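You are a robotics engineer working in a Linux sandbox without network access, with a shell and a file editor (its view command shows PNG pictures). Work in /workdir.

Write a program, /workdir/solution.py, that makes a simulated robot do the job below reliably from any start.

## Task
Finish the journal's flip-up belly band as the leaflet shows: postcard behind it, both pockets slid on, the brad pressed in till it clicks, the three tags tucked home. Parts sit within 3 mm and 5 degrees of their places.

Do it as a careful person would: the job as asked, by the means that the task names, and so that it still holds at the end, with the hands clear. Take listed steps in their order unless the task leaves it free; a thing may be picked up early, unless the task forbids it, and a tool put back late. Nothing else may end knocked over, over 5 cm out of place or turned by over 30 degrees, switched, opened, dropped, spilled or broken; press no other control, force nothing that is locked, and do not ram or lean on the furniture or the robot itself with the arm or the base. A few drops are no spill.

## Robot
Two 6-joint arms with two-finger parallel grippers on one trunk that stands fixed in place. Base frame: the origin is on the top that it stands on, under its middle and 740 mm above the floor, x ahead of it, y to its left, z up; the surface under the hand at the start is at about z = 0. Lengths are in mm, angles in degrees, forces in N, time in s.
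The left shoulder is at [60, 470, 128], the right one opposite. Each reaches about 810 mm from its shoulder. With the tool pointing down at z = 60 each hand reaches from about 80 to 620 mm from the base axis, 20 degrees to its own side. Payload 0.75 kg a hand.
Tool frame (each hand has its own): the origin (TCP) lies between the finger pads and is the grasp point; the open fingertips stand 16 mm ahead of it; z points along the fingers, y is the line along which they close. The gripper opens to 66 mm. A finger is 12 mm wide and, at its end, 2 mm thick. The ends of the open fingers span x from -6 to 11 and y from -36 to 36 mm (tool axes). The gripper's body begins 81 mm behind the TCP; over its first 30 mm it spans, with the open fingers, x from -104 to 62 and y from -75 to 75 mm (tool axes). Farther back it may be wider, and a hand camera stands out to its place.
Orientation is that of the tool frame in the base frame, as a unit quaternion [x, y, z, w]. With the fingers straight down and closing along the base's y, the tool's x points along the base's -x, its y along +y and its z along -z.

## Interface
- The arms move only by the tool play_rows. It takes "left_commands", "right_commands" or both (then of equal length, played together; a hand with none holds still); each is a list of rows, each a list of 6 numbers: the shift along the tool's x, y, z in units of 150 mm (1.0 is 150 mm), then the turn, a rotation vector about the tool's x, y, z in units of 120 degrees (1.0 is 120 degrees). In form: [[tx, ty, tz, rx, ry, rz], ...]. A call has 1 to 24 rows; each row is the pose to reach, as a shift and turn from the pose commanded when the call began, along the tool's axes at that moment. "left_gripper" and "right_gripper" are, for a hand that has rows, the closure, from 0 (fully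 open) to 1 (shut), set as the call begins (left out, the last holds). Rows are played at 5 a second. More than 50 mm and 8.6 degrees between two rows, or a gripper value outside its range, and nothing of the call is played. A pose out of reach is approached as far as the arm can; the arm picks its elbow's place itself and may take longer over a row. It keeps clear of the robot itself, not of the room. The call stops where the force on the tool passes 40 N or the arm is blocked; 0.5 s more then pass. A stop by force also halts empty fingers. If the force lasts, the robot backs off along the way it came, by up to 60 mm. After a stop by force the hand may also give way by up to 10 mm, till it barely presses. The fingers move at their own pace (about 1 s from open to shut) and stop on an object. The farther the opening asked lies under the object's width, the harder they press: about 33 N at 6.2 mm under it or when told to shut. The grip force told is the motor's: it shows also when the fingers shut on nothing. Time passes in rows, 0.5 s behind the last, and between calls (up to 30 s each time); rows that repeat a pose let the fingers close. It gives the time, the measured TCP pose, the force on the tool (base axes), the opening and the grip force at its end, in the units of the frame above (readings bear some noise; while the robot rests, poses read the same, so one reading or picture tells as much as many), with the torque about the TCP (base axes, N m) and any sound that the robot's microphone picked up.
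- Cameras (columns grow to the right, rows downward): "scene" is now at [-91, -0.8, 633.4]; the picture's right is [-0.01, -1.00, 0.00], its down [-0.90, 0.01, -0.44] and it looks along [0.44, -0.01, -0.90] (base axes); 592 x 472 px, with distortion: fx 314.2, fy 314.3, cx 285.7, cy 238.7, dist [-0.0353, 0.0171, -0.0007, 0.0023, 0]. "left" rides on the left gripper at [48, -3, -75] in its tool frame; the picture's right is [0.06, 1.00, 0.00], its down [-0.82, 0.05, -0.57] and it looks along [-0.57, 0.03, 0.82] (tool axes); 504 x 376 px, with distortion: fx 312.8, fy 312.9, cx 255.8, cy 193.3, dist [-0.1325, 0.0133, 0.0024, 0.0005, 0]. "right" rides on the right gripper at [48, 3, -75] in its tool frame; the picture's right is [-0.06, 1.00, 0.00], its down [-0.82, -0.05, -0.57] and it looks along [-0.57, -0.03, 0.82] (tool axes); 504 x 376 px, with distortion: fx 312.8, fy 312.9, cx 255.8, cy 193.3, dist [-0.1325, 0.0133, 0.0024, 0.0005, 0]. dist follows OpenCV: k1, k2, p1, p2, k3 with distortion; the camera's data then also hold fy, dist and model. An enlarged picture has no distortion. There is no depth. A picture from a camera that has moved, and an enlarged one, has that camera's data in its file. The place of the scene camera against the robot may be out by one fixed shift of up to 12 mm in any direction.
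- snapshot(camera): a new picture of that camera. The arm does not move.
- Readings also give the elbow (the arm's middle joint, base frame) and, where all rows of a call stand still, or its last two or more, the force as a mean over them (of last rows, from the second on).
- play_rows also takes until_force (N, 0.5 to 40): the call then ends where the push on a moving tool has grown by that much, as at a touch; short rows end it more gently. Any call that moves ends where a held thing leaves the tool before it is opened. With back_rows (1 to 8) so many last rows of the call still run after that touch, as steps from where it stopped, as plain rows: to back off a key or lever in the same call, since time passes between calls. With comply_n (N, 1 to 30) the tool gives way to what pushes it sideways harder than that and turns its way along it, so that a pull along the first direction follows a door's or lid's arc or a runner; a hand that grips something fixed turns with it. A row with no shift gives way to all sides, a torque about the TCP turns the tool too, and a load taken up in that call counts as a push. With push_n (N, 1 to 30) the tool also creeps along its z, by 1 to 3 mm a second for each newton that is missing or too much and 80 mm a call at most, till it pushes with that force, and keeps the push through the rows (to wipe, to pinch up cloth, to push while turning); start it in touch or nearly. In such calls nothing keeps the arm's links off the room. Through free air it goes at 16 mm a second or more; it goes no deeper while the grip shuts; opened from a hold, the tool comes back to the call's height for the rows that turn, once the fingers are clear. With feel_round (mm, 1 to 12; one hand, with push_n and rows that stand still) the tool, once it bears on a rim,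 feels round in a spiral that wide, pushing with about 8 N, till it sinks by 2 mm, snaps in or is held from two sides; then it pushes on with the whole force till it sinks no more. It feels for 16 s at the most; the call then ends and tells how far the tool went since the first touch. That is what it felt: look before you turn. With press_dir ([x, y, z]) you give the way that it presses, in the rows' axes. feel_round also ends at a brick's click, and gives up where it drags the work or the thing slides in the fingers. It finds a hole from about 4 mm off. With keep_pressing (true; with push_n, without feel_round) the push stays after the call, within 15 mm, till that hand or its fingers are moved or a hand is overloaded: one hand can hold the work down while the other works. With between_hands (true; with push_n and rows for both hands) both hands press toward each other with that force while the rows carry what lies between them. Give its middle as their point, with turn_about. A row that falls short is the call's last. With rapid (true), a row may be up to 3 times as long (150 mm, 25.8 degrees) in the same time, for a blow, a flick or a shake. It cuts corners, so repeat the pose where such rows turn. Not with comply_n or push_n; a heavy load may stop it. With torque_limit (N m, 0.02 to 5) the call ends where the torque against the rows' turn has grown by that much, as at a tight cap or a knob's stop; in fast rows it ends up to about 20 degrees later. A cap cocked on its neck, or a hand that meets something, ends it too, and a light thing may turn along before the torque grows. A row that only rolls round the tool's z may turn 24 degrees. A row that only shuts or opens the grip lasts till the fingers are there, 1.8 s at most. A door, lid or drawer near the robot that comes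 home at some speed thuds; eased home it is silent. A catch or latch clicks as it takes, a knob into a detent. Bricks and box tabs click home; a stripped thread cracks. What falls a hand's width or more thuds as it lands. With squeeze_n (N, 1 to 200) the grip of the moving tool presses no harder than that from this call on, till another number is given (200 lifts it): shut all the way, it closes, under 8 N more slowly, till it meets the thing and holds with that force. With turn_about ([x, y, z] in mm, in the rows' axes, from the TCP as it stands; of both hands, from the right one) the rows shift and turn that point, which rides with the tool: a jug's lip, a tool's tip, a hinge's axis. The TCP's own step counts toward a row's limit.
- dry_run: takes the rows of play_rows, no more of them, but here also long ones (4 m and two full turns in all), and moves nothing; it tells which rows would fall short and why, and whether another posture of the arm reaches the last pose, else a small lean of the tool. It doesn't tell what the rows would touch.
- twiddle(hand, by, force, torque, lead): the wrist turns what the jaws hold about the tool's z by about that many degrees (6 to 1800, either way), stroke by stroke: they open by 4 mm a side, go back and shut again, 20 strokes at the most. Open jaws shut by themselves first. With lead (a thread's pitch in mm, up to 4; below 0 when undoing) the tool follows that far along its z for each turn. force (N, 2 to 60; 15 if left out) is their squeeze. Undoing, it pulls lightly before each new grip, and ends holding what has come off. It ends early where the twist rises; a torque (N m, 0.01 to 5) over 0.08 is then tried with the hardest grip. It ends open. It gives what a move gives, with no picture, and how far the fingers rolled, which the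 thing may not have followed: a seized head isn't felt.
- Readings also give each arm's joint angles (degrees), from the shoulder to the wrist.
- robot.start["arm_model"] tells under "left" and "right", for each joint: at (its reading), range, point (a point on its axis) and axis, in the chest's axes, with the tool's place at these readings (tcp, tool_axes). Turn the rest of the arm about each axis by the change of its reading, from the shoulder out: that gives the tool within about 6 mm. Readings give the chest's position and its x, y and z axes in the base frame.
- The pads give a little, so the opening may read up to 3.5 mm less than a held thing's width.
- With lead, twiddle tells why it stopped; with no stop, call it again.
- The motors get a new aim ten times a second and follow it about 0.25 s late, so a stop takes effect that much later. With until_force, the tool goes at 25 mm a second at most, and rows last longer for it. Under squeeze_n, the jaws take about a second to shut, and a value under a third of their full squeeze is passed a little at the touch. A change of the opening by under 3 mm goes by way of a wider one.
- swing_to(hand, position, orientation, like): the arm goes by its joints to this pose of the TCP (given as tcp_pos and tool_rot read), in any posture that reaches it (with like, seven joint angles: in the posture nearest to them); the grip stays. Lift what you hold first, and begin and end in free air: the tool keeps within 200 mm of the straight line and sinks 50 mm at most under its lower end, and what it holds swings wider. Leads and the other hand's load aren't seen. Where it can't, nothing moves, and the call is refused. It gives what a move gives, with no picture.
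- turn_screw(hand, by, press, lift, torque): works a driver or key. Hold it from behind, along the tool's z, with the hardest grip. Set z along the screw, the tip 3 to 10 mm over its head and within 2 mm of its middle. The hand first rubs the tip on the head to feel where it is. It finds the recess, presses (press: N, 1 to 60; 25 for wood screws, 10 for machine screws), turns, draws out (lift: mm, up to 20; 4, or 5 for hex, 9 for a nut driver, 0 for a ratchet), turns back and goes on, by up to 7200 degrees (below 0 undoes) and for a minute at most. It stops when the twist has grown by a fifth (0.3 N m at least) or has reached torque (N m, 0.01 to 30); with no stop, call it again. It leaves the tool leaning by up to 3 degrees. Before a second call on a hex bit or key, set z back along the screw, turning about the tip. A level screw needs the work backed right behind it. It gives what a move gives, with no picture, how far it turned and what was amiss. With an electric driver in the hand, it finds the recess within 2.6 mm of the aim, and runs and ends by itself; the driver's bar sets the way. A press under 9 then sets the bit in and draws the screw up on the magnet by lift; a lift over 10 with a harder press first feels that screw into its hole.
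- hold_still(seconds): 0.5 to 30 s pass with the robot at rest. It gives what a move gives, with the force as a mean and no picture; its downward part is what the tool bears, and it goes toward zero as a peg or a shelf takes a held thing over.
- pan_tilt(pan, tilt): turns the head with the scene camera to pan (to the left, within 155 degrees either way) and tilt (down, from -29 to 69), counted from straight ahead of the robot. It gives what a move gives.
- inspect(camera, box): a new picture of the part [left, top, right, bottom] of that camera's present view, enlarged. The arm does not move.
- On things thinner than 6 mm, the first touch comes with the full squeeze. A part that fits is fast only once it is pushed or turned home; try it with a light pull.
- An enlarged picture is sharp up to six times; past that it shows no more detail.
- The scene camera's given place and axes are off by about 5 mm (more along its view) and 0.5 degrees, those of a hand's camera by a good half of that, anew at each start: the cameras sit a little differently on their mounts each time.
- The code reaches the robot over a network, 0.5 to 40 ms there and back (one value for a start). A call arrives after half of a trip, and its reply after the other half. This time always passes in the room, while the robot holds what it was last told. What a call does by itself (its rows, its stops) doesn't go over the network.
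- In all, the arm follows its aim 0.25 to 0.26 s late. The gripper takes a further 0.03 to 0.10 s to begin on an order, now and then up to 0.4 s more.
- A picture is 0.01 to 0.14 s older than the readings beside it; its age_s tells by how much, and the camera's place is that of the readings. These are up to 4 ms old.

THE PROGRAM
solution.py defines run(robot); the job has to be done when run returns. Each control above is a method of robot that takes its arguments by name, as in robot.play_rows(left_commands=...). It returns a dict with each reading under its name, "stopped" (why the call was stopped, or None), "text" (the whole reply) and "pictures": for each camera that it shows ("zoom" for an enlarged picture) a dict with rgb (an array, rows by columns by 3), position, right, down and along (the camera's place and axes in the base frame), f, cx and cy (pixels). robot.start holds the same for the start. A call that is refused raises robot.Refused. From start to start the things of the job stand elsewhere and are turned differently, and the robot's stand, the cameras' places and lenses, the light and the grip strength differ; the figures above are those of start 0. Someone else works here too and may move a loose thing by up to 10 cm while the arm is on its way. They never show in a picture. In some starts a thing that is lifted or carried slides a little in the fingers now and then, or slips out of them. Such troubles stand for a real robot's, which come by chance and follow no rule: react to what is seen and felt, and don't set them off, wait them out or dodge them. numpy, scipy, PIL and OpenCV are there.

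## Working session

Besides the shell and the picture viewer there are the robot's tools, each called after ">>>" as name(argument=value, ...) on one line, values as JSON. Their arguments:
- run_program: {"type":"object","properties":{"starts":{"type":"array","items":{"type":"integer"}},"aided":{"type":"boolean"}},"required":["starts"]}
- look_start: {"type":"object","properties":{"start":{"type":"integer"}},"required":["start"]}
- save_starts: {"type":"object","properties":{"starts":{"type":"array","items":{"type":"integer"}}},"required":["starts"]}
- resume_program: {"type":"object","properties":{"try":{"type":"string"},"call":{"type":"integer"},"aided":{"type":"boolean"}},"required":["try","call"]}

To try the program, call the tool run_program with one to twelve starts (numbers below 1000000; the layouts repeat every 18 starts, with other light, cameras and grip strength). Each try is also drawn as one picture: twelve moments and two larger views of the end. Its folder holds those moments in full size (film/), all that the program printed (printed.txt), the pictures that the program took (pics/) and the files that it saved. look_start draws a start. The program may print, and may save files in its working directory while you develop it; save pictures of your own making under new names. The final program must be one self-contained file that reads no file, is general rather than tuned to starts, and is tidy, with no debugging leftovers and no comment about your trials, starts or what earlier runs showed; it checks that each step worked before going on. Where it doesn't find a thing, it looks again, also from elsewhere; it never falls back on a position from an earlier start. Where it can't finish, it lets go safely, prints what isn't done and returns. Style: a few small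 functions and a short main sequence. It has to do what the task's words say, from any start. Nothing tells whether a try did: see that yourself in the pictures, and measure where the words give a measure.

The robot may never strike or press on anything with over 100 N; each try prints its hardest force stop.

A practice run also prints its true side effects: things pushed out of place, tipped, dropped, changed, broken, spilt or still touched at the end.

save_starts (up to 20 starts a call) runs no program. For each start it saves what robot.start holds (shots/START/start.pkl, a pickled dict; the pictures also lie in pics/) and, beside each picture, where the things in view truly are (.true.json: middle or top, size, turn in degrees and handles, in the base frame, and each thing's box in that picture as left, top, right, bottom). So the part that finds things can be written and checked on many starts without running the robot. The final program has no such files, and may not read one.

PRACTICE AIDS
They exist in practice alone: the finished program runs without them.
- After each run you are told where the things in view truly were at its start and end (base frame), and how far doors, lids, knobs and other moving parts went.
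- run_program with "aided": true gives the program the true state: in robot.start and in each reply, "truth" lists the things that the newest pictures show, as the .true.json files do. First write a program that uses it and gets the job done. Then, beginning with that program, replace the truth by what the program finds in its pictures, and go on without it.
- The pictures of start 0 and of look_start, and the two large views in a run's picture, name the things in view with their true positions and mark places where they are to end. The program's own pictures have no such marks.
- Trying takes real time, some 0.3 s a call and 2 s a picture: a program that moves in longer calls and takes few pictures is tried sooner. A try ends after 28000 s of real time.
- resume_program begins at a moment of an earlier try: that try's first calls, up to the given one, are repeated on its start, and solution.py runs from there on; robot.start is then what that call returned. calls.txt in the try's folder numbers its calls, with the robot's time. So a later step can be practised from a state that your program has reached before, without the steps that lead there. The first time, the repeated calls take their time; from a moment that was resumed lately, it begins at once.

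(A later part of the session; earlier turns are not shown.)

```bash
cd /workdir; cat src/f_steps.py src/z_debug.py; cat build.sh
```

```text
# ---------------------------------------------------------------- the band

def fold_band(desk):
    """Tip the band over from behind with the shut fingers; from lower down if it has fallen back."""
    arm = desk.right
    for first in (120, 172, None):
        J = survey(desk, 'journal')
        if band_is_down(desk):
            return
        if first is None:
            raise Trouble('the band has not folded down')
        points = [apply(J @ at(52, 106, 27.5, roll=-angle), (0, -110, 0)) for angle in range(first, 45, -12)]
        arcs = [[at(*point, heading, -55) for point in points] for heading in (90, 80, 70)]
        arc = next((arc for arc in arcs if arm.reaches(*arc)), arcs[0])
        aside = pose(J[:3, 0] * 70) @ arc[0]
        arm.grip(0)
        arm.hop(aside, 150)
        for goal in arc:
            arm.move(goal, stride=8)
        arm.move(pose(J[:3, 0] * 70 + (0, 0, 20)) @ arm.hand)
        arm.grip(66)
        park(arm)


# ---------------------------------------------------------------- the postcard, the pockets and the tags

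def grip_for(desk, name):
    """The arm for a part, and its hand's pose on it, leaning as little as the reach allows (None if too far)."""
    arm, (base, place) = desk.left if name == 'dotted tag' else desk.right, HOMES[name]
    grasp = {'postcard': at(-42, 0, 5.5, 180), 'pocket': at(0, 0, 1.8, 90),
             'tag': at(28, 0, 5.5, 90 * arm.sign)}[name.split()[-1]]
    for lean in (-15, -22, -30) if name == 'postcard' else (0, -10, -20, -30):
        if arm.reaches(*(raised(T @ grasp @ at(pitch=lean), 25) for T in (desk.where[name], desk.where[base] @ place))):
            return arm, grasp @ at(pitch=lean)
    return arm, None


def bring_over(desk, name):
    """Move a pocket or a tag that is out of reach or hemmed in to the postcard's empty stand."""
    survey(desk, 'board')
    goal = free_stand(desk) @ (at(-22, -10, yaw=135) if name == 'dotted tag' else at())
    if name.endswith('tag'):
        grasps = [at(28, 0, 5.5, yaw) for yaw in (-90, 90, 180, 0, 135, -135, 45, -45)]
    else:
        grasps = [at(x, 0, 6, yaw) for x in (-4, 8, -18) for yaw in (180, 0)] + [at(0, y, 3, 90) for y in (-17, 17)]
    for arm, lean, grasp in itertools.product((desk.right, desk.left), (0, -20), grasps):
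        grasp = grasp @ at(pitch=lean)
        hands = [raised(T @ grasp, 25) for T in (desk.where[name], goal)]
        if arm.reaches(*hands) and tilt_of(hands[0]) < 35 and has_room(desk, name, desk.where[name] @ grasp):
            look_at(desk, arm, name, grasp)
            hold = take(desk, arm, name, grasp)
            hold.lift()
            hold.set_down(goal)
            return park(arm)


def lay_postcard(hold):
    """Lay the postcard on the page; if the band is down already, beside it, to go under it."""
    place = HOMES['postcard'][1] @ at(-72 * hold.desk.folded)
    hold.carry(raised(hold.desk.where['journal'] @ place, 20))
    hold.arm.glide(hold.hand_for(raised(hold.sight() @ place, 4)), within=1)


def thread_pocket(hold):
    """Hold a pocket's channel before the band's tip and feel it on, from a little high to a little low."""
    desk, arm = hold.desk, hold.arm
    hold.carry(raised(desk.where['journal'] @ on_band(MOUTH - 10), 14))
    for _ in range(3):
        arm.glide(hold.hand_for(raised(hold.sight() @ on_band(MOUTH - 8), 1.5)), within=1)
        corner = apply(desk.where['journal'] @ at(z=PAGE), box(0, 120, -120, -30) @ np.eye(2, 3))
        J = hold.sight(near=corner, shape=np.vstack([SHAPES['journal'], BAND]))
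        arm.glide(hold.hand_for(raised(J @ on_band(MOUTH - 2), 1.2)), within=0.7)
        for height in np.linspace(1.2, -1.8, 7):
            arm.lean(hold.hand_for(raised(J @ on_band(MOUTH + 5), height)), stride=20)
            if (inv(J) @ hold.pose)[1, 3] > MOUTH + 3:
                break
        if (inv(hold.sight()) @ hold.pose)[1, 3] > MOUTH + 2:
            return arm.lean(hold.hand_for(J @ on_band(MOUTH + 20, 0.3)))
    raise Trouble(f'the {hold.name} does not go onto the band')


def start_tag(hold):
    """Rest a tag's nose on its pocket's lip and push it into the slot."""
    def nose_at(P, x, height):
        return hold.hand_for(P @ at(x, 0, 5.8 + height, pitch=-1.5) @ at(38))
    arm = hold.arm
    hold.carry(nose_at(hold.desk.where[HOMES[hold.name][0]], 27, 16) @ hold.inhand)
    for press in (1, 2, 0):
        arm.glide(nose_at(hold.sight(), 26, 5), within=1)
        P = hold.sight()
        arm.glide(nose_at(P, 24.5, 2.5), within=0.7)
        for x in (24, 20, 16, 12):
            arm.lean(nose_at(P, x, -press))
        P = hold.sight()
        if apply(inv(P) @ hold.pose, (-38, 0, 0))[0] < 16:
            return
        arm.lean(nose_at(P, 25, 1))
    raise Trouble(f'the {hold.name} does not go into its pocket')


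def is_started(name, T, slack):
    """Whether a part with this pose, on what it goes on or into, only has to slide to its place."""
    off = inv(HOMES[name][1]) @ T
    x, y, z = off[:3, 3]
    inside = {'postcard': -75 < x < 12 and abs(y) < 12, 'pocket': abs(x) < 4 and T[1, 3] > MOUTH + 6,
              'tag': -6 < x < 40 and abs(y) < 5}[name.split()[-1]]
    return inside and abs(z) < slack and abs(yaw_of(off)) < 15 and tilt_of(off) < 6


def slide_home(hold):
    """Slide a started part to its place in stages, measuring it after each."""
    desk, name, (base, place) = hold.desk, hold.name, HOMES[hold.name]
    desk.laid[name], start = inv(desk.where[base]) @ hold.pose, desk.where[base]
    for stage in range(9):
        B = hold.sight()
        desk.laid[name] = inv(B) @ hold.pose
        if distance(B, start, 100) > 20:
            raise Trouble(f'the {name} drags the {base} along')
        if abs((inv(place) @ desk.laid[name])[0, 3]) < 8:
            B = desk.seat(name)
        x, y, z = apply(inv(B @ place), hold.pose[:3, 3])
        if norm((x, y, z / 2.5)) < 0.7 + 0.1 * stage:
            break
        if name.endswith('pocket'):
            short = min(y + 40, 0)
            goal = on_band(place[1, 3] + short, 2 if short < 0 else 0.3)
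        else:
            short = np.sign(x) * max(abs(x) - 20, 0)
            goal = place @ at(short, 0, 0.4)
        if abs(short) > 0:
            hold.arm.move(hold.hand_for(B @ goal), stride=5)
        else:
            hold.arm.glide(hold.hand_for(B @ goal), within=0.6, patience=4, learn=0.15)
            if norm((x, y, z / 2.5)) < 1.2 + 0.2 * stage:
                break
    desk.laid[name] = inv(desk.where[base]) @ hold.pose
    hold.release()


def look_home(desk, arm, name, grasp):
    """Hold the open hand over a part's place and measure what it goes on or into."""
    base, place = HOMES[name]
    arm.hop(desk.where[base] @ place @ grasp @ at(z=50))
    J = observe(desk, arm, 'journal', doubt=ROUGHLY)
    desk.follow_journal()
    if base in ON_BAND:
        desk.laid[base] = inv(J) @ observe(desk, arm, base, doubt=LEVEL)


def place_part(desk, name):
    """Get a flat part to its place from wherever it is now, till a look from above finds it there."""
    kind, (base, place) = name.split()[-1], HOMES[name]
    if name not in desk.laid:
        T = survey(desk, name)
        grasp = grip_for(desk, name)[1]
        if name == 'postcard':
            band_is_down(desk)
        elif not desk.covers(name, T) and (grasp is None or not has_room(desk, name, T @ grasp)):
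            bring_over(desk, name)
    for tolerance in (2, 2, 2.4, 2.8) if name in desk.laid else (1.5, 1.7, 2, 2.4, 2.8):
        arm, grasp = grip_for(desk, name)
        if grasp is None:
            raise Trouble(f'the {name} is out of reach')
        if kind == 'tag' or norm((desk.where[name] - desk.where['journal'])[:2, 3]) < 170:
            look_home(desk, arm, name, grasp)
        slack = 2.2 if desk.laid.pop(name, None) is None else 3.3
        T = look_at(desk, arm, name, grasp)
        if name == 'dotted tag' and desk.covers(name, T):
            observe(desk, arm, base, doubt=spread(2, 2, 1, 1.5), near=apply(desk.where[base], LID * (1.5, 1.5, 1)))
        if is_started(name, inv(desk.where[base]) @ T, slack):
            desk.laid[name], off = inv(desk.where[base]) @ T, inv(desk.seat(name) @ place) @ T
            if norm(off[:2, 3]) < tolerance and abs(yaw_of(off)) < 1.5 * tolerance:
                return
        hold = take(desk, arm, name, grasp)
        if name not in desk.laid:
            hold.lift()
            {'postcard': lay_postcard, 'pocket': thread_pocket, 'tag': start_tag}[kind](hold)
        slide_home(hold)
    raise Trouble(f'the {name} does not stay in its place')


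# ---------------------------------------------------------------- the brad

def ways_to_take(desk, T):
    """Each way to take the brad at T: the arm, the brad's pose spun to suit, and the hand's pose on it.
    The fingers close across its head or, if it lies on its side, also from end to end."""
    headward = yaw_of(T @ at(pitch=-90))
    headings = (45, 0, 90, -45, 135, -90) if abs(T[2, 2]) > 0.9 else (headward, headward + 180)
    ways = []
    for lean, heading in itertools.product((-20, 0, 20, -35, 32, -45, -48, -51), headings):
        B = spun(T, heading)
        slant = np.radians(lean) - np.arctan2(*(at(yaw=-heading) @ B)[[0, 2], 2])
        ways.append((B, at(-2 * np.sin(slant), 0, 0.3 + 2 * np.sin(slant) ** 2, pitch=np.degrees(slant))))
    for lean, yaw in itertools.product((0, -20, 20, -35), (90, -90)) if abs(T[2, 2]) < 0.2 else ():
        ways.append((spun(T, headward), at(2, 0, -3.5, pitch=-90) @ at(yaw=yaw, pitch=lean)))
    ways = [(arm, B, grasp) for arm in (desk.right, desk.left) for B, grasp in ways
            if is_clear(desk, B @ grasp) and arm.reaches(B @ grasp, B @ grasp @ at(z=50))]
    roomy = [(arm, B, grasp) for arm, B, grasp in ways if has_room(desk, 'brad', B @ grasp)]
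    return roomy or ways[2 * len(desk.tried['brad']):]


def plan_for_brad(desk, T):
    """A way to take the brad, and its goal: the band's hole if the hand can right it in one go,
    or else the postcard's stand, where it is to lie as near to its side as the hand can turn it."""
    ways, hole = ways_to_take(desk, T), desk.where['journal'] @ HOMES['brad'][1]
    choices = [[hole @ at(yaw=yaw) for yaw in (135, 45, 90, 180, 0)]]
    for tilt in (90, 100, 135, 180):
        rest = raised(free_stand(desk), -body(brad, at(pitch=tilt))[:, 2].min())
        choices.append([rest @ at(yaw=yaw, pitch=tilt) @ at(yaw=spin) for yaw in (45, -90, 90, 0) for spin in (0, 180)])
    for goals in choices:
        for (arm, B, grasp), goal in itertools.product(ways, goals):
            if is_clear(desk, goal @ grasp) and arm.reaches(goal @ grasp, raised(goal @ grasp, 30)):
                return arm, B, grasp, goal
    raise Trouble('the brad is out of reach')


def pick_up_brad(desk):
    """Take the brad so that it can go into the band's hole; returns the hold and its pose there."""
    for _ in range(4):
        arm, desk.where['brad'], grasp, goal = plan_for_brad(desk, find_brad(desk))
        park(desk.left if arm is desk.right else desk.right)
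        look_at(desk, arm, 'brad', grasp)
        hold = take(desk, arm, 'brad', grasp)
        hold.lift()
        if tilt_of(goal) < 45:
            return hold, goal
        hold.set_down(goal)
        park(arm)
    raise Trouble('the brad cannot be turned upright')


def feel_for_hole(hold, place):
    """Lower the brad at a place on the journal, and press if its pin goes in; returns whether it did."""
    arm = hold.arm
    arm.glide(hold.hand_for(hold.sight() @ place @ at(z=15)), within=1)
    hole = hold.sight() @ place
    arm.glide(hold.hand_for(raised(hole, 12)))
    for height in range(9, -10, -2):
        arm.lean(hold.hand_for(raised(hole, height)), stride=20)
        above = (hold.pose - hole)[2, 3]
        if hold.desk.has_clicked() or above > height + 5.5:
            break
    return hold.desk.has_clicked() or above < 6


def press_on_head(desk, arm):
    """Press the brad, which stands in the hole below the hand, with the shut fingertips."""
    hole = observe(desk, arm, 'journal', doubt=FLAT) @ HOMES['brad'][1]
    desk.where['brad'] = spun(hole, yaw_of(arm.hand))
    if distance(observe(desk, arm, 'brad'), hole) < 4:
        top = pose(hole[:3, 3] + (0, 0, 7), arm.hand[:3, :3]) @ at(4 * np.sign(arm.hand[2, 0]))
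        arm.grip(0)
        arm.glide(raised(top, 5))
        for depth in range(0, 9, 2):
            if not desk.has_clicked():
                arm.lean(raised(top, -depth), stride=20)
        arm.move(raised(arm.hand, 20))


def press_brad(desk):
    """Take the brad by its head, find the band's hole with its pin and press till it clicks."""
    if desk.laid.pop('brad', None) is None or not desk.has_clicked():
        hold, goal = pick_up_brad(desk)
        place = inv(desk.where['journal']) @ goal
        hold.carry(raised(goal, 22))
        desk.sounds.clear()
        if not any(feel_for_hole(hold, place @ at(*off)) for off in [(0, 0), *circle(0, 0, 1.3, 4), (3, 0), (-3, 0)]):
            raise Trouble("the brad does not find the band's hole")
        hold.release()
        if not desk.has_clicked():
            press_on_head(desk, hold.arm)
    if not desk.has_clicked():
        raise Trouble('the brad has not clicked in')
    desk.laid['brad'] = HOMES['brad'][1]


# ---------------------------------------------------------------- the whole job

def clear_hands(desk):
    """Leave a started part where it is and put any other back, then open and park both hands."""
    hold = desk.hold
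    if hold is not None:
        try:
            hold.check()
            if hold.name not in desk.laid:
                hold.arm.move(raised(hold.arm.hand, 15))
                hold.set_down(hold.origin)
        except Trouble:
            desk.laid.pop(hold.name, None)
    if desk.hold is not None:
        hold.release()
    for arm in (desk.left, desk.right):
        if arm.opening < 60:
            arm.grip(66)
        park(arm)


def attempt(desk, step, *arguments):
    """Do a step; if it goes wrong, clear the hands and do it again from what is to be seen then."""
    mishaps = Trouble, desk.robot.Refused, ValueError, LookupError, cv2.error
    for _ in range(6):
        try:
            step(desk, *arguments)
            clear_hands(desk)
            return True
        except mishaps as trouble:
            print(trouble)
            with contextlib.suppress(*mishaps):
                clear_hands(desk)
    return False


def finish(desk, name):
    clear_hands(desk)
    make_room(desk)
    desk.follow_journal()
    if name == 'band':
        fold_band(desk)
    elif name == 'brad':
        press_brad(desk)
    else:
        place_part(desk, name)


# The leaflet's order. A part that comes up again is looked at, and set right if later work has shifted it.
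STEPS = ['postcard', 'band', 'rose pocket', 'blue pocket', 'postcard', 'rose pocket', 'brad',
         'kraft tag', 'striped tag', 'dotted tag', 'postcard', 'kraft tag', 'striped tag', 'brad']


def run(robot):
    desk, done = Desk(robot), {}
    if attempt(desk, get_ready) and all(attempt(desk, calibrate, arm) for arm in (desk.left, desk.right)):
        for name in STEPS:
            is_new = name not in done
            done[name] = attempt(desk, finish, name)
            if is_new and not done[name]:
                break
    missing = [name for name in dict.fromkeys(STEPS) if not done.get(name)]
    print('Not done: ' + ', '.join(missing) if missing else 'The belly band is finished.')


# ======== debug layer (development only)
import pickle, time as _time, sys as _sys
np.set_printoptions(precision=2, suppress=True, linewidth=200)
_log = open('log.txt', 'w'); _n = [0]; _calls = [0]; _t0 = _time.time(); _truth = {}
def desc(T): return np.r_[T[:3, 3], Rotation.from_matrix(T[:3, :3]).as_euler('ZYX', degrees=True)]
def log(*a): print(f'[{_calls[0]} {_time.time() - _t0:.0f}s]', *a, file=_log, flush=True)
_print = print
def print(*a, **k):
    _print(*[str(x)[:70] if isinstance(x, Exception) else x for x in a], **k)
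    if 'file' not in k: log('PRINT', *a)
    if a and isinstance(a[0], Exception):
        import traceback; log('   WHERE', type(a[0]).__name__, '/'.join(f.name for f in traceback.extract_tb(a[0].__traceback__)[1:]))
_pinit = Picture.__init__
def _pi(self, data, camera):
    _pinit(self, data, camera); _n[0] += 1; self.n = _n[0]; self.rgb = data['rgb']
Picture.__init__ = _pi
_fit = fit; _fits = []
def fit(pictures, shape, T, doubt, reach):
    out = _fit(pictures, shape, T, doubt, reach)
    f = _sys._getframe(1); loc = f.f_code.co_name == 'locate'
    if loc and (reach > 3 or out[1] <= f.f_locals['best'][1] + 0.04): return out
    f = f.f_back if f.f_code.co_name in ('refit', 'locate') else f; name = f.f_locals.get('name') or getattr(f.f_locals.get('self'), 'name', '')
    d = twist(T, out[0]); k = len(_fits)
    if f.f_code.co_name == 'fit_brad':
        if reach > 3: return out
        if out[1] <= max(f.f_locals['best'][1], 0.55): _print(f"   hyp {f.f_locals['tilt']} {f.f_locals['yaw']} {out[1]:.2f} tilt {tilt_of(out[0]):.0f}", file=_steplog); return out
    log(f'fit{k} pic{pictures[0].n} {f.f_code.co_name} {name} sup {out[1]:.2f} at', desc(out[0]).round(1), 'd', np.r_[d[:3], np.degrees(d[3:])].round(1))
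    _fits.append(0)
    pickle.dump(dict(pics=[dict(rgb=p.rgb, f=p.f, cx=p.centre[0], cy=p.centre[1], camera=p.camera, mask=np.packbits(np.isnan(p.log[..., 0]))) for p in pictures], shape='brad' if shape is brad else shape, T0=T, T=out[0], sup=out[1], doubt=doubt, reach=reach, name=name, by=f.f_code.co_name), open(f'fit{k}.pkl', 'wb'))
    return out
_steplog = open('steps.txt', 'w')
_play = Arm.play
def _pl(self, commands, **o):
    before = self.hand; r = _play(self, commands, **o); f = _sys._getframe(1); q = f.f_locals.get('q') if f.f_code.co_name == 'step' else None
    line = f"{_calls[0]} {self.side[0]} {f.f_back.f_code.co_name}/{f.f_code.co_name} at {desc(self.hand).round(1)} w {self.opening:.1f} g {self.grasp:.0f} F {np.round(r[self.side + '_ft_force'], 1)}"
    if q is not None:
        e = twist(pose(self.shift) @ self.chain(q + self.offset)[0] @ TIP, self.hand)
        line += f" err {e[:3].round(1)} dq {np.degrees(self.q - q).round(2)} bias {np.degrees(self.bias).round(2)}"
    _print(line, file=_steplog, flush=True); return r
Arm.play = _pl
def shot(arm, points, margin, name):
    p = arm.camera.picture(arm.hand @ arm.eye, points, margin)
    pickle.dump(dict(rgb=p.rgb, f=p.f, cx=p.centre[0], cy=p.centre[1], camera=p.camera), open(name + '.pkl', 'wb')); cv2.imwrite(name + '.png', p.rgb[..., ::-1])
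class _Spy:
    def __init__(s, robot): s._r = robot; s.start = robot.start; s.Refused = robot.Refused
    def __getattr__(s, n):
        def call(**k):
            r = getattr(s._r, n)(**k); _calls[0] += 1
            head = r['text'].split('time:')[0].strip() if n == 'play_rows' else ''
            known = ('time', 'left', 'right', 'chest', 'head', 'stopped', 'text', 'truth', 'pictures')
            extra = {a: b for a, b in r.items() if not a.startswith(known)} if n == 'play_rows' else {}
            if head or extra: log('NOTE', head[:300], extra)
            for t in r.get('truth', []):
                v = (t['centre'], t.get('yaw'), t.get('tilt'), t.get('now'), t.get('foot_top_z'))
                if _truth.get(t['name']) != v and n != 'play_rows':
                    if t['name'] in _truth: log('   true', t['name'], *[x for x in v if x is not None])
                    _truth[t['name']] = v
            return r
        return call
_CL = ('Desk', 'Arm', 'Camera', 'Hold')
def _plain(o, memo):
    if isinstance(o, _Spy): return ('#robot',)
    if type(o).__name__ in _CL:
        if id(o) in memo: return ('#ref', id(o))
        memo.add(id(o)); d = dict(o.__dict__)
        if 'lens' in d: d['lens'] = {k: (v.shape if k == 'rgb' else v) for k, v in d['lens'].items()}
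        return ('#obj', type(o).__name__, id(o), {k: _plain(v, memo) for k, v in d.items()})
    return o
def _built(o, robot, memo):
    if isinstance(o, tuple) and o and isinstance(o[0], str) and o[0].startswith('#'):
        if o[0] == '#robot': return robot
        if o[0] == '#ref': return memo[o[1]]
        x = memo[o[2]] = object.__new__(globals()[o[1]])
        for k, v in o[3].items(): setattr(x, k, _built(v, robot, memo))
        if hasattr(x, 'lens'): x.lens['rgb'] = np.zeros(x.lens['rgb'], np.uint8)
        return x
    return o
def checkpoint(desk, label):
    pickle.dump((_calls[0], _plain(desk, set())), open(f'state_{label}.pkl', 'wb')); log('CHECKPOINT', label)
_attempt = attempt
def attempt(desk, step, *a):
    ok = _attempt(desk, step, *a); label = a[0].split()[0] if a and isinstance(a[0], str) else a[0].side if a else step.__name__
    while label in _labels: label += '2'
    _labels.add(label); checkpoint(desk, label); return ok
_labels = set()
_fb = fit_brad
def fit_brad(views, spots):
    pickle.dump(dict(pics=[dict(rgb=p.rgb, f=p.f, cx=p.centre[0], cy=p.centre[1], camera=p.camera, mask=np.packbits(np.isnan(p.log[..., 0]))) for p in views], spots=spots), open(f'views{_calls[0]}.pkl', 'wb'))
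    T, s = _fb(views, spots); log(f'BRAD {len(views)} sup {s:.2f}', spots[-1].round() if T is None else (T[:3, 3].round(1), round(tilt_of(T)), round(yaw_of(T @ at(pitch=-90))))); return T, s
_pfb = plan_for_brad
def plan_for_brad(desk, T):
    r = _pfb(desk, T); log('PLAN', r[0].side, 'take', desc(r[1] @ r[2]).round(), 'put', desc(r[3] @ r[2]).round(), 'tilt', round(tilt_of(r[3]))); return r
_sight = Hold.sight
def _si(self, *a, **k):
    J = _sight(self, *a, **k); log('  rel', self.name, desc(inv(J @ HOMES[self.name][1]) @ self.pose).round(1), _sys._getframe(1).f_code.co_name); return J
Hold.sight = _si
_isst = is_started
def is_started(name, T, slack):
    r = _isst(name, T, slack); d = desc(inv(HOMES[name][1]) @ T)
    if r or norm(d[:2]) < 40: log('LOOK' if r else 'NOTSTARTED', name, d.round(1))
    return r
_carry = Hold.carry; DROPS = []
def _ca(self, goal):
    if self.name in DROPS and tilt_of(goal) < 45 and norm((goal - self.pose)[:2, 3]) > 60:
        DROPS.remove(self.name); arm = self.arm
        def hop(g, height=75, stride=22):
            del arm.hop
            height = max(height, g[2, 3]); arm.move(raised(arm.hand, max(0, height - arm.hand[2, 3])))
            path = arm.path(raised(g, height - g[2, 3]), stride, 5); c = [arm.lead(q, b) for b, q in zip(path, path[1:])]
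            k = np.random.default_rng(int(abs(arm.hand[0, 3]) * 1000)).uniform(0.05, 0.9); i = max(1, int(k * len(c)))
            arm.play(c[:i]); arm.play(c[i:i + 3], **{arm.side + '_gripper': 0})
            raise Trouble(f'DROP {self.name} at {k:.2f}')
        arm.hop = hop
    _carry(self, goal)
Hold.carry = _ca
def rest(desk, *names):
    for n in names: attempt(desk, finish, n)
_run = run
def run(robot):
    if '_STATES' in globals(): globals()['_STATE'] = _STATES[min(_STATES, key=lambda t: abs(t - robot.start['time']))]
    if '_STATE' in globals():
        import base64
        _calls[0], st = pickle.loads(base64.b64decode(_STATE))
        desk = _built(st, _Spy(robot), {})
        desk.left.sounds = desk.right.sounds = desk.__dict__.setdefault('sounds', []); desk.__dict__.setdefault('tried', collections.defaultdict(list))
        try: go_on(desk)
        except Trouble as e: print('TROUBLE', e)
    else:
        log('TRUTH0', {a['name']: (a['centre'], a.get('yaw', 0)) for a in robot.start.get('truth', [])})
        try: _run(_Spy(robot))
        except Trouble as e: print('TROUBLE', e)
    log('end'); verdict(robot)
GOALS = {'fern postcard': (60, 5, 27, 0), 'rose pocket': (60, 50, 29, 0), 'blue pocket': (60, -40, 29, 0), 'brass brad': (60, -94, 29, None),
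         'kraft button tag': (74, 50, 35, 0), 'striped button tag': (74, -40, 35, 0), 'dotted button tag': (-85.3, -60, 27, 180)}
def verdict(robot):
    if 'truth' not in robot.start: return
    t = {x['name']: x for x in robot.snapshot(camera='scene')['truth']}
    if 'open journal' not in t: return
    J = at(*t['open journal']['centre'][:2], 0, t['open journal']['yaw']); out = []
    for n, g in GOALS.items():
        if n not in t: out.append(n.split()[0] + ' unseen'); continue
        e = apply(inv(J), t[n]['centre']) - g[:3]; y = 0 if g[3] is None else (t[n]['yaw'] - yaw_of(J) - g[3] + 90) % 180 - 90
        out.append(f"{n.split()[0]} -" if norm(e) > 30 else f"{n.split()[0]} {e[0]:.1f},{e[1]:.1f},{e[2]:.0f},{y:.0f}" + (' BAD' if norm(e) > 2.9 or abs(y) > 4 else ''))
    print('END', '; '.join(out), f'calls {_calls[0]}')
#!/bin/bash
cd /workdir/src; if [ "$1" = final ]; then cat [a-y]_*.py > ../solution.py; else cat [a-y]_*.py z_debug.py $1 > ../solution.py; fi; python -m py_compile ../solution.py
```

```bash
cd /workdir; sed -n '/^def observe/,/^def is_over_journal/p' src/e_task.py; cat dev/sg.py dev/ld.py dev/sub.py lg.sh st.sh resume.sh; cat src/x1.py src/x4.py; ls runs | tail -15; cp -r src src_bak6
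```

```text
def observe(desk, arm, name, hiding=(), doubt=spread(2, 2, 1, 2), near=None, shape=None):
    """Measure a thing with a hand's camera, looking round about if it is not quite where it was."""
    doubt = spread(4, 0.3, 0.3, 0.3) if name == 'brad' else doubt  # one view tells little of its distance and tilt
    shape, T, reach = SHAPES[name] if shape is None else shape, desk.where[name], 1.5 * doubt[0, 0] ** 0.5
    hiding = [*hiding, *desk.covers(name, T)]
    picture = arm.picture(body(shape, T) if near is None else near, 4 * reach).without(*hiding)
    found, support = refit(picture, shape, T, doubt, reach, enough=0.78 if name == 'journal' else 0.6)
    is_loose = name not in ('journal', 'brad', *desk.laid)
    if support < (0.68 if is_loose else 0.5):
        picture = arm.picture(body(shape, T), 50).without(*hiding)
        T = spot(picture, BRASS, T, 25) if shape is brad else search(picture, shape, T, 50, 12)[0]
        T, better = locate(picture, shape, T) if is_loose else refit(picture, shape, T, 4 * doubt, 6)
        found, support = (T, better) if better > max(0.6, support + 0.08) else (found, support)
    if support < 0.4:
        raise Trouble(f'the {name} is not where it was')
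    desk.where[name] = found
    return found


def is_over_journal(desk, points, margin=0):
from ld import *
import re,sys
tiles=[];E={}
for d in sorted(glob.glob('/workdir/runs/05[02]*')):
    L=open(d+'/log.txt').read()
    if 'finished' not in L and '133' not in d and '135' not in d: continue
    k=re.findall(r'fit(\d+) pic\d+ look_for journal',L)[-1]; F=pickle.load(open(f'{d}/fit{k}.pkl','rb'))
    p=Picture(F['pics'][0],F['pics'][0]['camera']); J=F['T']
    desk=object.__new__(Desk); desk.where={'journal':J}; desk.laid={n:HOMES[n][1] for n in HOMES}; desk.folded=True; desk.follow_journal()
    end=dict(x.split()[:2] for x in re.search(r'END (.*) calls',L)[1].split('; ')); out=[]
    for n in ('rose pocket','blue pocket','kraft tag','striped tag','dotted tag','postcard'):
        t=end['fern' if n=='postcard' else n.split()[0]]
        if ',' not in t: continue
        T0=desk.where[n]; T,s=refit(p.without(*desk.covers(n,T0)),SHAPES[n],T0,spread(3,0.05,0.05,2),5,0.6); desk.where[n]=T
        e=apply(inv(J),T[:3,3])-apply(inv(J),T0[:3,3]); 
        home=HOMES[n][1] if HOMES[n][0]=='journal' else HOMES[HOMES[n][0]][1]@HOMES[n][1]
        e=(inv(J)@T-home)[:2,3]; y=yaw_of(inv(J@home)@T); tr=np.array(t.split(','),float)
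        E.setdefault(n,[]).append([*(e-tr[:2]),y-tr[3],s])
        out.append(f"{n[:4]} {e[0]-tr[0]:.1f},{e[1]-tr[1]:.1f},{y-tr[3]:.0f} s{s:.2f}")
        desk.laid[n]=inv(desk.where[HOMES[n][0]])@T; desk.follow_journal()
    print(d[-8:],f'{p.f:.0f}',' | '.join(out))
for n,e in E.items(): print(n,np.mean(e,0).round(2),np.std(e,0).round(2))
cv2.imwrite('/workdir/pics/a.png',cv2.resize(F['pics'][0]['rgb'][...,::-1],None,fx=1.6,fy=1.6))
exec(open('/workdir/dev/t.py').read())
for f in ('d_arm','e_task','f_steps'): exec(open(f'/workdir/src/{f}.py').read())
def _built(o, memo):
    if isinstance(o, tuple) and o and isinstance(o[0], str) and o[0].startswith('#'):
        if o[0] == '#robot': return None
        if o[0] == '#ref': return memo[o[1]]
        x = memo[o[2]] = object.__new__(globals()[o[1]])
        for k, v in o[3].items(): setattr(x, k, _built(v, memo))
        return x
    return o
def state(run,label): return _built(pickle.load(open(glob.glob(f'/workdir/runs/{run}*')[0]+f'/state_{label}.pkl','rb'))[1],{})
def views(f):
    d=pickle.load(open(f,'rb')); ps=[]
    for x in d['pics']:
        p=Picture(x,x['camera']); p.rgb=x['rgb']; m=np.unpackbits(x['mask'])[:p.log.size//3].reshape(p.log.shape[:2])>0; p.log[m]=np.nan; ps.append(p)
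    return ps,d['spots']
def sub(f,*pairs):
    f='/workdir/src/'+f; s=open(f).read()
    for a,b in pairs:
        assert a in s,(f,a); s=s.replace(a,b)
    open(f,'w').write(s)
def between(f,a,b,new):
    f='/workdir/src/'+f; s=open(f).read(); i=s.index(a); j=s.index(b,i) if b else len(s); open(f,'w').write(s[:i]+new+s[j:])
#!/bin/bash
# lg.sh RUN [from-call] [to-call] [pattern] : compact log
awk -v n=${2:-0} -v m=${3:-99999} '{c=substr($1,2)+0} c>=n && c<=m' $(ls -d /workdir/runs/$1* | head -1)/log.txt | grep -E "${4:-.}" | sed 's/  */ /g; s/\[ /[/g; s/ pic[0-9]*//; s/ [0-9]*s\]/]/; s/\. / /g; s/\.\]/]/g; s/ button tag//' | cut -c1-130
#!/bin/bash
# st.sh RUN from to : steps
awk -v a=$2 -v b=$3 '$1>=a && $1<=b' $(ls -d /workdir/runs/$1* | head -1)/steps.txt | sed 's/  */ /g; s/\[ /[/g; s/glide\/step/./; s/dq.*//' | cut -c1-150
#!/bin/bash
# resume.sh RUN LABEL extra.py : solution.py that goes on (go_on(desk) in extra.py) from that checkpoint
cd /workdir; ./build.sh $3
python - "$1" "$2" <<'PY'
import sys,glob,base64,pickle
f=glob.glob(f'/workdir/runs/{sys.argv[1]}*/state_{sys.argv[2]}.pkl')[0]; b=open(f,'rb').read()
open('/workdir/solution.py','a').write(f"\n_STATE = {base64.b64encode(b)!r}\n"); print(f.split('/')[3], 'call', pickle.loads(b)[0])
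PY
def go_on(desk):
    for arm in (desk.left, desk.right):
        arm.read(desk.robot.start); arm.aim = arm.q; arm.unsure = True
    rest(desk, 'brad')
def feel_for_hole(hold, place):
    arm = hold.arm
    arm.glide(hold.hand_for(hold.sight() @ place @ at(z=15)), within=1)
    hole = hold.sight() @ place
    arm.glide(hold.hand_for(raised(hole, 12)))
    for height in range(9, 0, -2):
        arm.lean(hold.hand_for(raised(hole, height)), stride=20)
    return True
def go_on(desk):
    rest(desk, 'brad')
    arm = desk.right
    arm.hop(at(300, -20, 60, 60, -20))
    path = arm.path
    def bad(*a, **k):
        arm.path = path; raise Trouble('test')
    arm.path = bad
    park(arm); print(desc(arm.hand))
050_start123
050_start8
051_start8
052_start126
052_start130
052_start131
052_start132
052_start133
052_start134
052_start135
052_start136
052_start137
052_start138
052_start142
052_start143
```

```bash
cd /workdir; grep -n "CHECKPOINT\|PRINT" runs/052_start135*/log.txt | head -40; grep -n "CHECKPOINT\|PRINT" runs/052_start131*/log.txt | head -30
```

```text
10:[22 61s] CHECKPOINT get_ready
20:[37 94s] CHECKPOINT left
32:[51 128s] PRINT the journal has been moved
41:[63 157s] CHECKPOINT right
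67:[117 241s] CHECKPOINT postcard
74:[138 281s] CHECKPOINT band
144:[216 410s] CHECKPOINT rose
190:[281 510s] CHECKPOINT blue
195:[289 529s] CHECKPOINT postcard2
203:[298 558s] CHECKPOINT rose2
212:[324 622s] PRINT the right hand has met something
236:[394 768s] CHECKPOINT brad
287:[480 895s] CHECKPOINT kraft
341:[561 1019s] CHECKPOINT striped
393:[647 1146s] PRINT the green pocket is not where it was
423:[697 1213s] PRINT the left arm was stopped (stopped in row 2 (left hand): the held thing
495:[759 1297s] PRINT the green pocket is not where it was
540:[797 1348s] PRINT the green pocket is not where it was
609:[855 1423s] PRINT the green pocket is not where it was
790:[1092 1718s] PRINT the dotted tag does not stay in its place
792:[1094 1722s] CHECKPOINT dotted
793:[1094 1722s] PRINT Not done: dotted tag
795:[1094 1723s] PRINT END fern -3.0,0.0,0,-0 BAD; rose -1.0,-2.0,0,-0; blue -0.0,1.0,0,-0; brass -0.0,-0.0,0,0; kraft 0.0,-2.0,0,1; striped -1.0,1.0,0,-0; dotted -0.7,1.0,0,-1 calls 1094
10:[22 55s] CHECKPOINT get_ready
20:[38 96s] CHECKPOINT left
30:[52 134s] CHECKPOINT right
56:[105 219s] CHECKPOINT postcard
62:[126 262s] CHECKPOINT band
117:[199 380s] CHECKPOINT rose
162:[260 473s] CHECKPOINT blue
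167:[268 487s] CHECKPOINT postcard2
172:[274 502s] CHECKPOINT rose2
193:[342 643s] CHECKPOINT brad
237:[409 749s] CHECKPOINT kraft
286:[478 860s] CHECKPOINT striped
353:[568 998s] PRINT the dotted tag drags the green pocket along
390:[621 1076s] CHECKPOINT dotted
395:[627 1090s] CHECKPOINT postcard22
401:[634 1106s] CHECKPOINT kraft2
407:[642 1122s] CHECKPOINT striped2
409:[644 1125s] CHECKPOINT brad2
410:[644 1125s] PRINT The belly band is finished.
412:[644 1126s] PRINT END fern 0.7,1.4,0,0; rose -0.8,-0.5,0,0; blue -0.5,0.0,0,0; brass 0.2,-0.2,0,0; kraft 0.2,0.0,0,0; striped -1.5,0.4,0,-1; dotted 0.0,0.8,0,0 calls 644
```

```bash
cd /workdir; ./lg.sh 052_start135 561 650; ./st.sh 052_start135 600 650
```

```text
[561] CHECKPOINT striped
[563] fit187 look_for journal sup 0.92 at [275.2 103.5 0.4 -97.6 0 -0 ] d [-0.5 0.1 0.4 0 0 0 ]
[565] fit188 look_for dotted tag sup 0.86 at [220.4 -253.1 15.4 89.3 -0 0.1] d [-0.1 0.1 0.3 0.1 0 0 ]
[567] fit189 look_for board sup 1.00 at [243.8 -208.9 -2 89.5 -0.2 0 ] d [0.5 -0.2 -2 0.2 0 0.1]
[570] fit190 observe dotted tag sup 0.93 at [223.4 -254 15.9 89.7 -0.9 0.4] d [3 -0.9 0.5 0.9 0.4 0.4]
[572] fit191 observe dotted tag sup 0.91 at [223.4 -254.2 15.7 89.8 -0.8 0.3] d [0 -0.2 -0.3 -0 -0.1 0 ]
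[587] true dotted [229.0, -249.0, 44.0] -90.0 0 [39.0, 50.0]
[587] fit192 check dotted tag sup 0.84 at [223.6 -252.4 39.4 89.7 -0.6 0 ] d [-0.4 0.2 -0.8 -0.7 -0.2 -0.1]
[590] true dotted [157.0, -152.0, 28.0] -135.0 0 [23.0, 33.0]
[590] fit193 check dotted tag sup 0.92 at [152.5 -155.8 23.1 44.3 -0.1 0.2] d [-0 0 -0.1 0.2 0.3 -0.1]
[600] true dotted [157.0, -152.0, 20.0] -135.0 0 [15.0, 26.0]
[600] fit194 observe journal sup 0.81 at [276.7 102 1.6 -97.9 -1 0 ] d [1.6 -1.5 1.2 -1 0.1 -0.3]
[603] fit195 observe dotted tag sup 0.93 at [147 -156 14.6 44.7 -0.2 0.4] d [-5.4 -0.2 -0.8 0.4 0.1 0.1]
[605] fit196 observe dotted tag sup 0.94 at [147 -155.9 14.2 44.6 -0.1 0.2] d [0.1 0.1 -0.4 -0.2 0 -0.1]
[621] true dotted [156.0, -151.0, 46.0] -135.0 0 [40.0, 51.0]
[621] fit197 check dotted tag sup 0.96 at [147.1 -154.5 39.1 44.2 0.6 0.4] d [0.3 0.2 -0.8 -0.7 0.5 -0.2]
[625] true dotted [234.0, 251.0, 42.0] -97.0 1 [36.0, 48.0]
[625] fit198 check dotted tag sup 0.93 at [233.2 246.5 37.6 82.5 -0.5 0.1] d [-0.3 0.1 0.4 0.4 -0.1 0.2]
[626] fit199 observe green pocket sup 0.85 at [227.2 181.1 16.4 81.7 0.9 -0.1] d [0.1 0 -0.1 0.1 -0.1 -0.4]
[626] rel dotted tag [51.2 3.4 16.4 0.8 -1.4 0.2] start_tag
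[630] true dotted [237.0, 248.0, 31.0] -97.0 1 [26.0, 37.0]
[630] fit200 check dotted tag sup 0.81 at [236.3 243.8 26.8 81.4 0.1 -0.3] d [0.1 -0 -0.1 -0.5 -0.2 -0.5]
[631] true dotted [237.0, 248.0, 31.0] -97.0 1 [25.0, 37.0]
[631] fit201 observe green pocket sup 0.80 at [226.8 181.2 16.9 81.3 0.9 -0 ] d [-0.4 0 0.5 -0.1 0.1 -0.4]
[631] rel dotted tag [49.2 0 5.1 0.1 -0.8 -0.3] start_tag
[640] true dotted [235.0, 236.0, 27.0] -97.0 1 [21.0, 33.0]
[640] fit202 check dotted tag sup 0.89 at [234.1 231.3 22.7 83.3 -0.2 0.3] d [-0.2 -0.3 1.5 -0.5 0.3 2 ]
[641] fit203 observe green pocket sup 0.95 at [227.3 181.9 16.3 82.8 1 -0.1] d [0.5 0.7 -0.6 -0 -0.1 1.4]
[641] rel dotted tag [35.8 -0.5 1.4 0.5 -1.1 0.5] start_tag
[642] fit204 check dotted tag sup 0.86 at [233.7 231.3 23.1 83.2 0.1 0.3] d [-0.4 0 0.4 -0.3 0.1 -0.1]
[643] fit205 observe green pocket sup 0.95 at [227.4 181.7 16.1 82.8 1 -0.2] d [0.1 -0.1 -0.2 -0 -0 -0 ]
[643] rel dotted tag [35.8 -0.1 2.1 0.4 -0.9 0.5] slide_home
[645] true open journal [281.0, 96.0, 14.0] -96.0 0 [0.0, 28.0]
[645] true fern postcard [279.0, 37.0, 27.0] -96.0 0 [22.0, 33.0]
[645] true rose pocket [323.0, 30.0, 29.0] -96.0 0 [24.0, 34.0]
[645] true blue pocket [235.0, 40.0, 29.0] -96.0 0 [24.0, 34.0]
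[645] true kraft [322.0, 15.0, 35.0] -95.0 0 [30.0, 40.0]
[645] true striped [232.0, 26.0, 35.0] -96.0 0 [30.0, 40.0]
[645] true dotted [235.0, 220.0, 27.0] -97.0 2 [20.0, 34.0]
[645] true brass brad [181.0, 46.0, 29.0] 107.0 0 [18.0, 39.0]
[645] true belly band [273.0, 36.0, 28.0] -0.0
[645] fit206 check dotted tag sup 0.88 at [233.4 215 22.7 84.3 1.1 0.3] d [0.6 -0.1 0.8 -0.7 0.7 1.3]
[646] fit207 observe green pocket sup 0.26 at [229 182.3 16.1 81.9 0.9 -0.1] d [1.6 0.6 0 0 0 -0.9]
[646] fit208 observe green pocket sup 0.40 at [229.1 177.9 14.9 83.2 0.8 -0.1] d [1.7 -3.8 -1.1 0.2 0.1 0.5]
[646] fit209 observe green pocket sup 0.40 at [229.3 177.8 14.7 83.1 0.7 -0.1] d [0.1 -0.1 -0.2 0.1 0 -0.1]
[646] fit210 observe green pocket sup 0.41 at [230.7 172.2 11.7 83.1 0.4 -0.2] d [3.3 -9.6 -4.4 0.6 -0.1 0.3]
[646] fit211 observe green pocket sup 0.45 at [231.5 171.7 10.7 83.1 0.6 -0.5] d [0.8 -0.5 -1 -0.2 -0.3 -0 ]
[647] fit212 observe green pocket sup 0.29 at [181.1 207.7 16 83.2 0.9 -0.7] d [4.9 0.3 -0 0 -0.5 -3.6]
[647] fit213 observe green pocket sup 0.34 at [172.9 208.9 16.7 82.9 1.1 -1.7] d [-3.3 1.6 0.6 -0.3 -1.5 -3.8]
[647] fit214 observe green pocket sup 0.33 at [172.8 208.9 16.8 82.9 1.4 -1.7] d [-0.1 -0 0.1 -0.2 -0 -0.1]
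[647] fit215 observe green pocket sup 0.38 at [172.4 209.3 17.7 81.9 2.7 -1.7] d [-3.8 1.9 1.6 -1.9 -1.3 -4.8]
[647] fit216 observe green pocket sup 0.36 at [172.3 209.3 17.8 82.2 2.5 -1.6] d [-0.1 -0 0.1 0.2 0.1 0.3]
[647] PRINT the green pocket is not where it was
[647] WHERE Trouble finish/place_part/slide_home/_si/sight/observe
[648] true dotted [235.0, 219.0, 27.0] -97.0 2 [20.0, 34.0]
[648] fit217 check dotted tag sup 0.89 at [233.1 215.1 23 84.4 1 0.4] d [-0.3 0.1 0.3 0.1 0.1 0 ]
601 l hop/move at [160.5 -122.1 75.7 -45.4 -20.1 0.2] w 66.1 g 0 F [-0.6 7.3 -0.9]
602 l hop/move at [160.3 -123.5 69.4 -45.5 -20. 0.2] w 66.1 g 0 F [-0.4 -1.3 2. ]
604 l take/move at [161.3 -130.6 37.2 -45.6 -19.4 0.5] w 66.1 g 0 F [-1.1 7.8 -0.9]
606 l take/grip at [162.3 -132.6 37.7 -45.2 -19.8 0.3] w 28.1 g 0 F [0.3 0.5 1.5]
607 l . at [162.5 -132.6 33.7 -45.1 -19.6 0.3] w 28.1 g 0 F [-1.1 2.9 0.3] err [-1. 0.6 0.3] 
608 l . at [163.9 -133.1 28.6 -45.4 -19.7 0.1] w 28.1 g 0 F [-0.1 -3.1 1.5] err [-0.7 0.7 -0.5] 
609 l . at [165.3 -134.5 26.2 -45.8 -19.8 0.5] w 28.1 g 0 F [-1.5 9. -1.7] err [0.2 -0.2 0.7] 
610 l . at [166.1 -135.4 24.2 -45.3 -19.9 0.2] w 28.1 g 0 F [0.5 -1.4 0.7] err [-0.2 0.2 1.7] 
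611 l . at [167.2 -135.3 22.4 -45.3 -19.8 0.2] w 28.1 g 0 F [-0.2 2.4 0.2] err [1. 0.2 -0.1] 
612 l . at [166.2 -136. 19. -45.8 -19.5 0.2] w 28.1 g 0 F [-0.9 7.1 1. ] err [-0.7 0.3 -0.7] 
613 l . at [167.5 -135.8 18.9 -45.2 -19.7 0.2] w 28.1 g 0 F [1.4 -6.8 -0.3] err [0.6 0.4 -0.8] 
614 l . at [166.1 -136.1 19.1 -45.6 -19.4 -0. ] w 28.1 g 0 F [0.2 -0.8 -1.7] err [-0.9 0.2 -0.6] 
615 l take/grip at [166.5 -136. 19.8 -45.7 -19.6 0.2] w 13.9 g 13 F [0.4 -5.9 -0.1]
616 l take/grip at [166.5 -136. 20.1 -45.8 -19.6 0.2] w 13.9 g 13 F [0.2 -6.4 0.3]
617 l . at [166.8 -135.8 25.1 -45.6 -19.8 0.2] w 13.9 g 13 F [0.2 -2. -2.2] err [0.3 0.2 1.1] 
618 l . at [165.8 -135.6 28.5 -45.7 -19.4 0.1] w 13.9 g 13 F [0.1 2.2 -1. ] err [-0.7 0.4 0.5] 
619 l . at [166. -135.5 33. -45.6 -19.4 0.1] w 13.9 g 13 F [0. 1. -2.8] err [-0.5 0.5 1. ] 
620 l lift/move at [166.2 -134.6 44.8 -45.7 -19.4 0.2] w 13.9 g 14 F [0. 1.1 -2.7]
622 l hop/move at [165.7 -133.8 59.3 -46. -19.5 0.3] w 13.9 g 13 F [-1.2 1.5 -2.7]
623 l hop/move at [236.5 271. 60.7 -8. -20. 1. ] w 13.9 g 13 F [0.7 -2.3 -0.8]
624 l hop/move at [236.2 273.8 43.3 -7.8 -19.6 1. ] w 13.9 g 12 F [-0.9 -0.4 2.5]
627 l . at [236. 272.6 38.3 -7.6 -19.7 0.5] w 13.9 g 13 F [0. -0.1 1.3] err [-1.4 -0.6 -1.5] 
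628 l . at [237.9 272.6 35.4 -8.2 -19.7 0.9] w 13.9 g 13 F [-1.7 1.6 1.6] err [-0.7 0.1 -0.9] 
629 l . at [239.6 271.2 32.5 -8.4 -19.8 0.8] w 13.9 g 12 F [-0.6 -0.1 0.3] err [-0.3 -0.8 -0.4] 
632 l . at [239.2 271.7 30. -8.6 -19.5 1.4] w 13.9 g 12 F [-0.5 3.2 -0.7] err [-0.3 1.4 -1.2] 
633 l . at [239.3 271.2 30.4 -8.5 -19.5 1.3] w 13.9 g 12 F [-1.2 3.2 -0.9] err [-0.2 0.9 -0.8] 
634 l . at [238. 271. 29.8 -8.7 -19.4 1.9] w 13.9 g 13 F [-1.3 3.5 0.2] err [-1.5 0.7 -1.4] 
635 l . at [239.6 269.9 31.6 -8.6 -19.6 1.3] w 13.9 g 12 F [-0.6 -0.3 -2.8] err [0.1 -0.4 0.4] 
636 l . at [239.6 268.7 28.5 -8.3 -19.7 1.2] w 13.9 g 14 F [0.7 0.3 3.8] err [0.2 -1.1 0.8] 
637 l . at [238.5 266. 27.4 -8.6 -19.3 1.7] w 14.0 g 12 F [-1.2 4.8 0.7] err [-0.3 0.1 -0.4] 
638 l . at [237.5 262.1 27.9 -8.5 -19.3 1.7] w 14.0 g 13 F [-1.9 2.7 0.6] err [-0.7 0.2 0.1] 
639 l . at [237.6 258.8 27.3 -8.8 -19.4 1.7] w 14.0 g 13 F [-2.3 3.9 2.4] err [0. 0.8 -0.6] 
644 l slide_home/move at [236.7 242.5 26. -8.8 -20.1 1.4] w 14.6 g 14 F [-2.2 10.3 7.4]
649 l release/grip at [236.7 241.4 26.1 -9.1 -20.1 1.5] w 28.6 g 0 F [-0.9 5.8 5.2]
650 l release/move at [234.9 243.1 50.6 -9.3 -19.8 1.5] w 29.2 g 0 F [-0.4 0.8 -2.8]
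```

```bash
cd /workdir; for r in runs/05[02]_*; do echo $r $(awk '/CHECKPOINT striped$/{f=1} f' $r/log.txt | grep "rel dotted" | head -9 | sed 's/.*tag \[//; s/\].*//' | awk '{printf "%.0f/%.1f/%.1f/%.1f ", $1,$2,$3,$5}'); done
```

```text
runs/050_start110 48/0.9/19.5/-0.5 52/-0.5/5.3/-1.5 35/1.1/1.8/0.0 35/0.9/1.3/0.3 15/0.0/1.5/-0.2 -0/-0.1/1.4/-0.3
runs/050_start111 50/0.9/17.4/-1.2 53/-0.1/5.8/-1.0 34/-0.9/0.8/-0.2 34/-0.7/1.3/0.3 13/-0.2/0.8/-0.3 0/-0.1/0.9/-0.8
runs/050_start112
runs/050_start114
runs/050_start115
runs/050_start118
runs/050_start12
runs/050_start121 49/1.9/17.4/-1.0 50/-0.3/6.7/-1.4 37/-1.1/-0.3/-0.0 37/-1.3/-0.4/0.1 22/-1.7/-1.7/0.3 4/1.4/1.1/0.5 1/0.6/1.3/-0.6
runs/050_start122 51/2.8/18.4/-2.2 50/-1.6/4.9/-0.4 35/0.2/1.8/-0.7 36/0.4/2.1/-1.3 18/-1.4/1.6/0.0 0/-0.2/1.2/0.8
runs/050_start123 51/0.8/18.3/-1.4 51/-1.2/5.6/-1.3 35/-0.4/0.5/-1.1 35/-0.5/0.3/-1.2 16/0.0/1.1/-0.3 0/-0.1/1.6/0.1
runs/050_start8
runs/052_start126 52/3.7/15.2/-1.8 50/-0.8/4.7/-0.8 35/0.1/2.2/-2.3 35/0.2/1.9/-2.1 20/-0.8/1.8/0.3 0/-0.4/1.2/0.6
runs/052_start130 52/3.2/17.4/-2.4 51/-0.2/5.6/-1.9 36/-0.7/0.4/1.0 35/0.1/1.1/2.6 14/0.2/0.7/1.1 0/0.2/0.5/-0.8
runs/052_start131 52/2.7/16.8/-1.5 50/0.3/4.7/-1.4 35/-0.7/1.7/0.1 35/-0.5/1.9/0.7 32/-0.4/3.9/-0.9 20/-4.7/-5.1/3.0 23/-1.2/2.2/-1.7 6/-1.4/0.6/-1.6 0/-0.5/2.7/-0.7
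runs/052_start132 51/1.4/16.3/-1.3 51/-0.7/4.8/-1.8 38/-1.1/-0.0/1.1 37/-1.0/0.2/1.3 20/-0.2/1.2/-1.2 -0/-0.9/0.5/-1.1
runs/052_start133
runs/052_start134 51/0.9/16.3/-1.5 51/-0.5/5.4/-1.4 36/-1.1/0.2/0.1 36/-1.1/0.1/0.3 17/-0.3/0.8/-0.3 0/-0.3/0.5/-0.9
runs/052_start135 51/3.4/16.4/-1.4 49/0.0/5.1/-0.8 36/-0.5/1.4/-1.1 36/-0.1/2.1/-0.9 52/1.0/16.2/-1.5 51/0.1/6.0/-1.9 53/0.9/16.5/-1.1 50/-0.9/4.9/-2.4 38/0.1/2.1/-0.7
runs/052_start136 52/-0.2/16.9/-1.6 51/1.4/5.1/-1.9 36/-1.4/0.7/-0.4 36/-1.0/1.2/0.6 20/-0.8/1.7/0.0 0/-1.1/0.6/-0.3
runs/052_start137 52/3.6/16.8/-1.9 50/-0.3/5.4/-1.3 35/1.0/2.8/0.9 35/1.4/3.3/0.7 15/-0.2/1.6/-0.6 -0/0.1/1.9/0.5
runs/052_start138 51/1.1/17.8/-1.2 51/-0.0/5.2/-1.3 35/-0.9/-0.3/0.7 34/-0.3/0.3/0.7 16/-0.1/1.6/1.0 -1/-0.3/0.8/0.3
runs/052_start142 50/1.8/16.0/-1.1 50/-1.3/5.6/-0.5 36/-1.6/-0.7/1.1 35/-1.2/-0.5/2.2 18/0.2/-1.1/0.5 1/1.0/0.4/-1.7
runs/052_start143 51/2.8/15.6/-1.6 49/-0.8/5.2/-1.3 35/-0.8/1.4/-1.7 35/-0.7/1.7/-1.8 15/0.4/-0.2/0.5 1/0.9/1.2/-0.1
```

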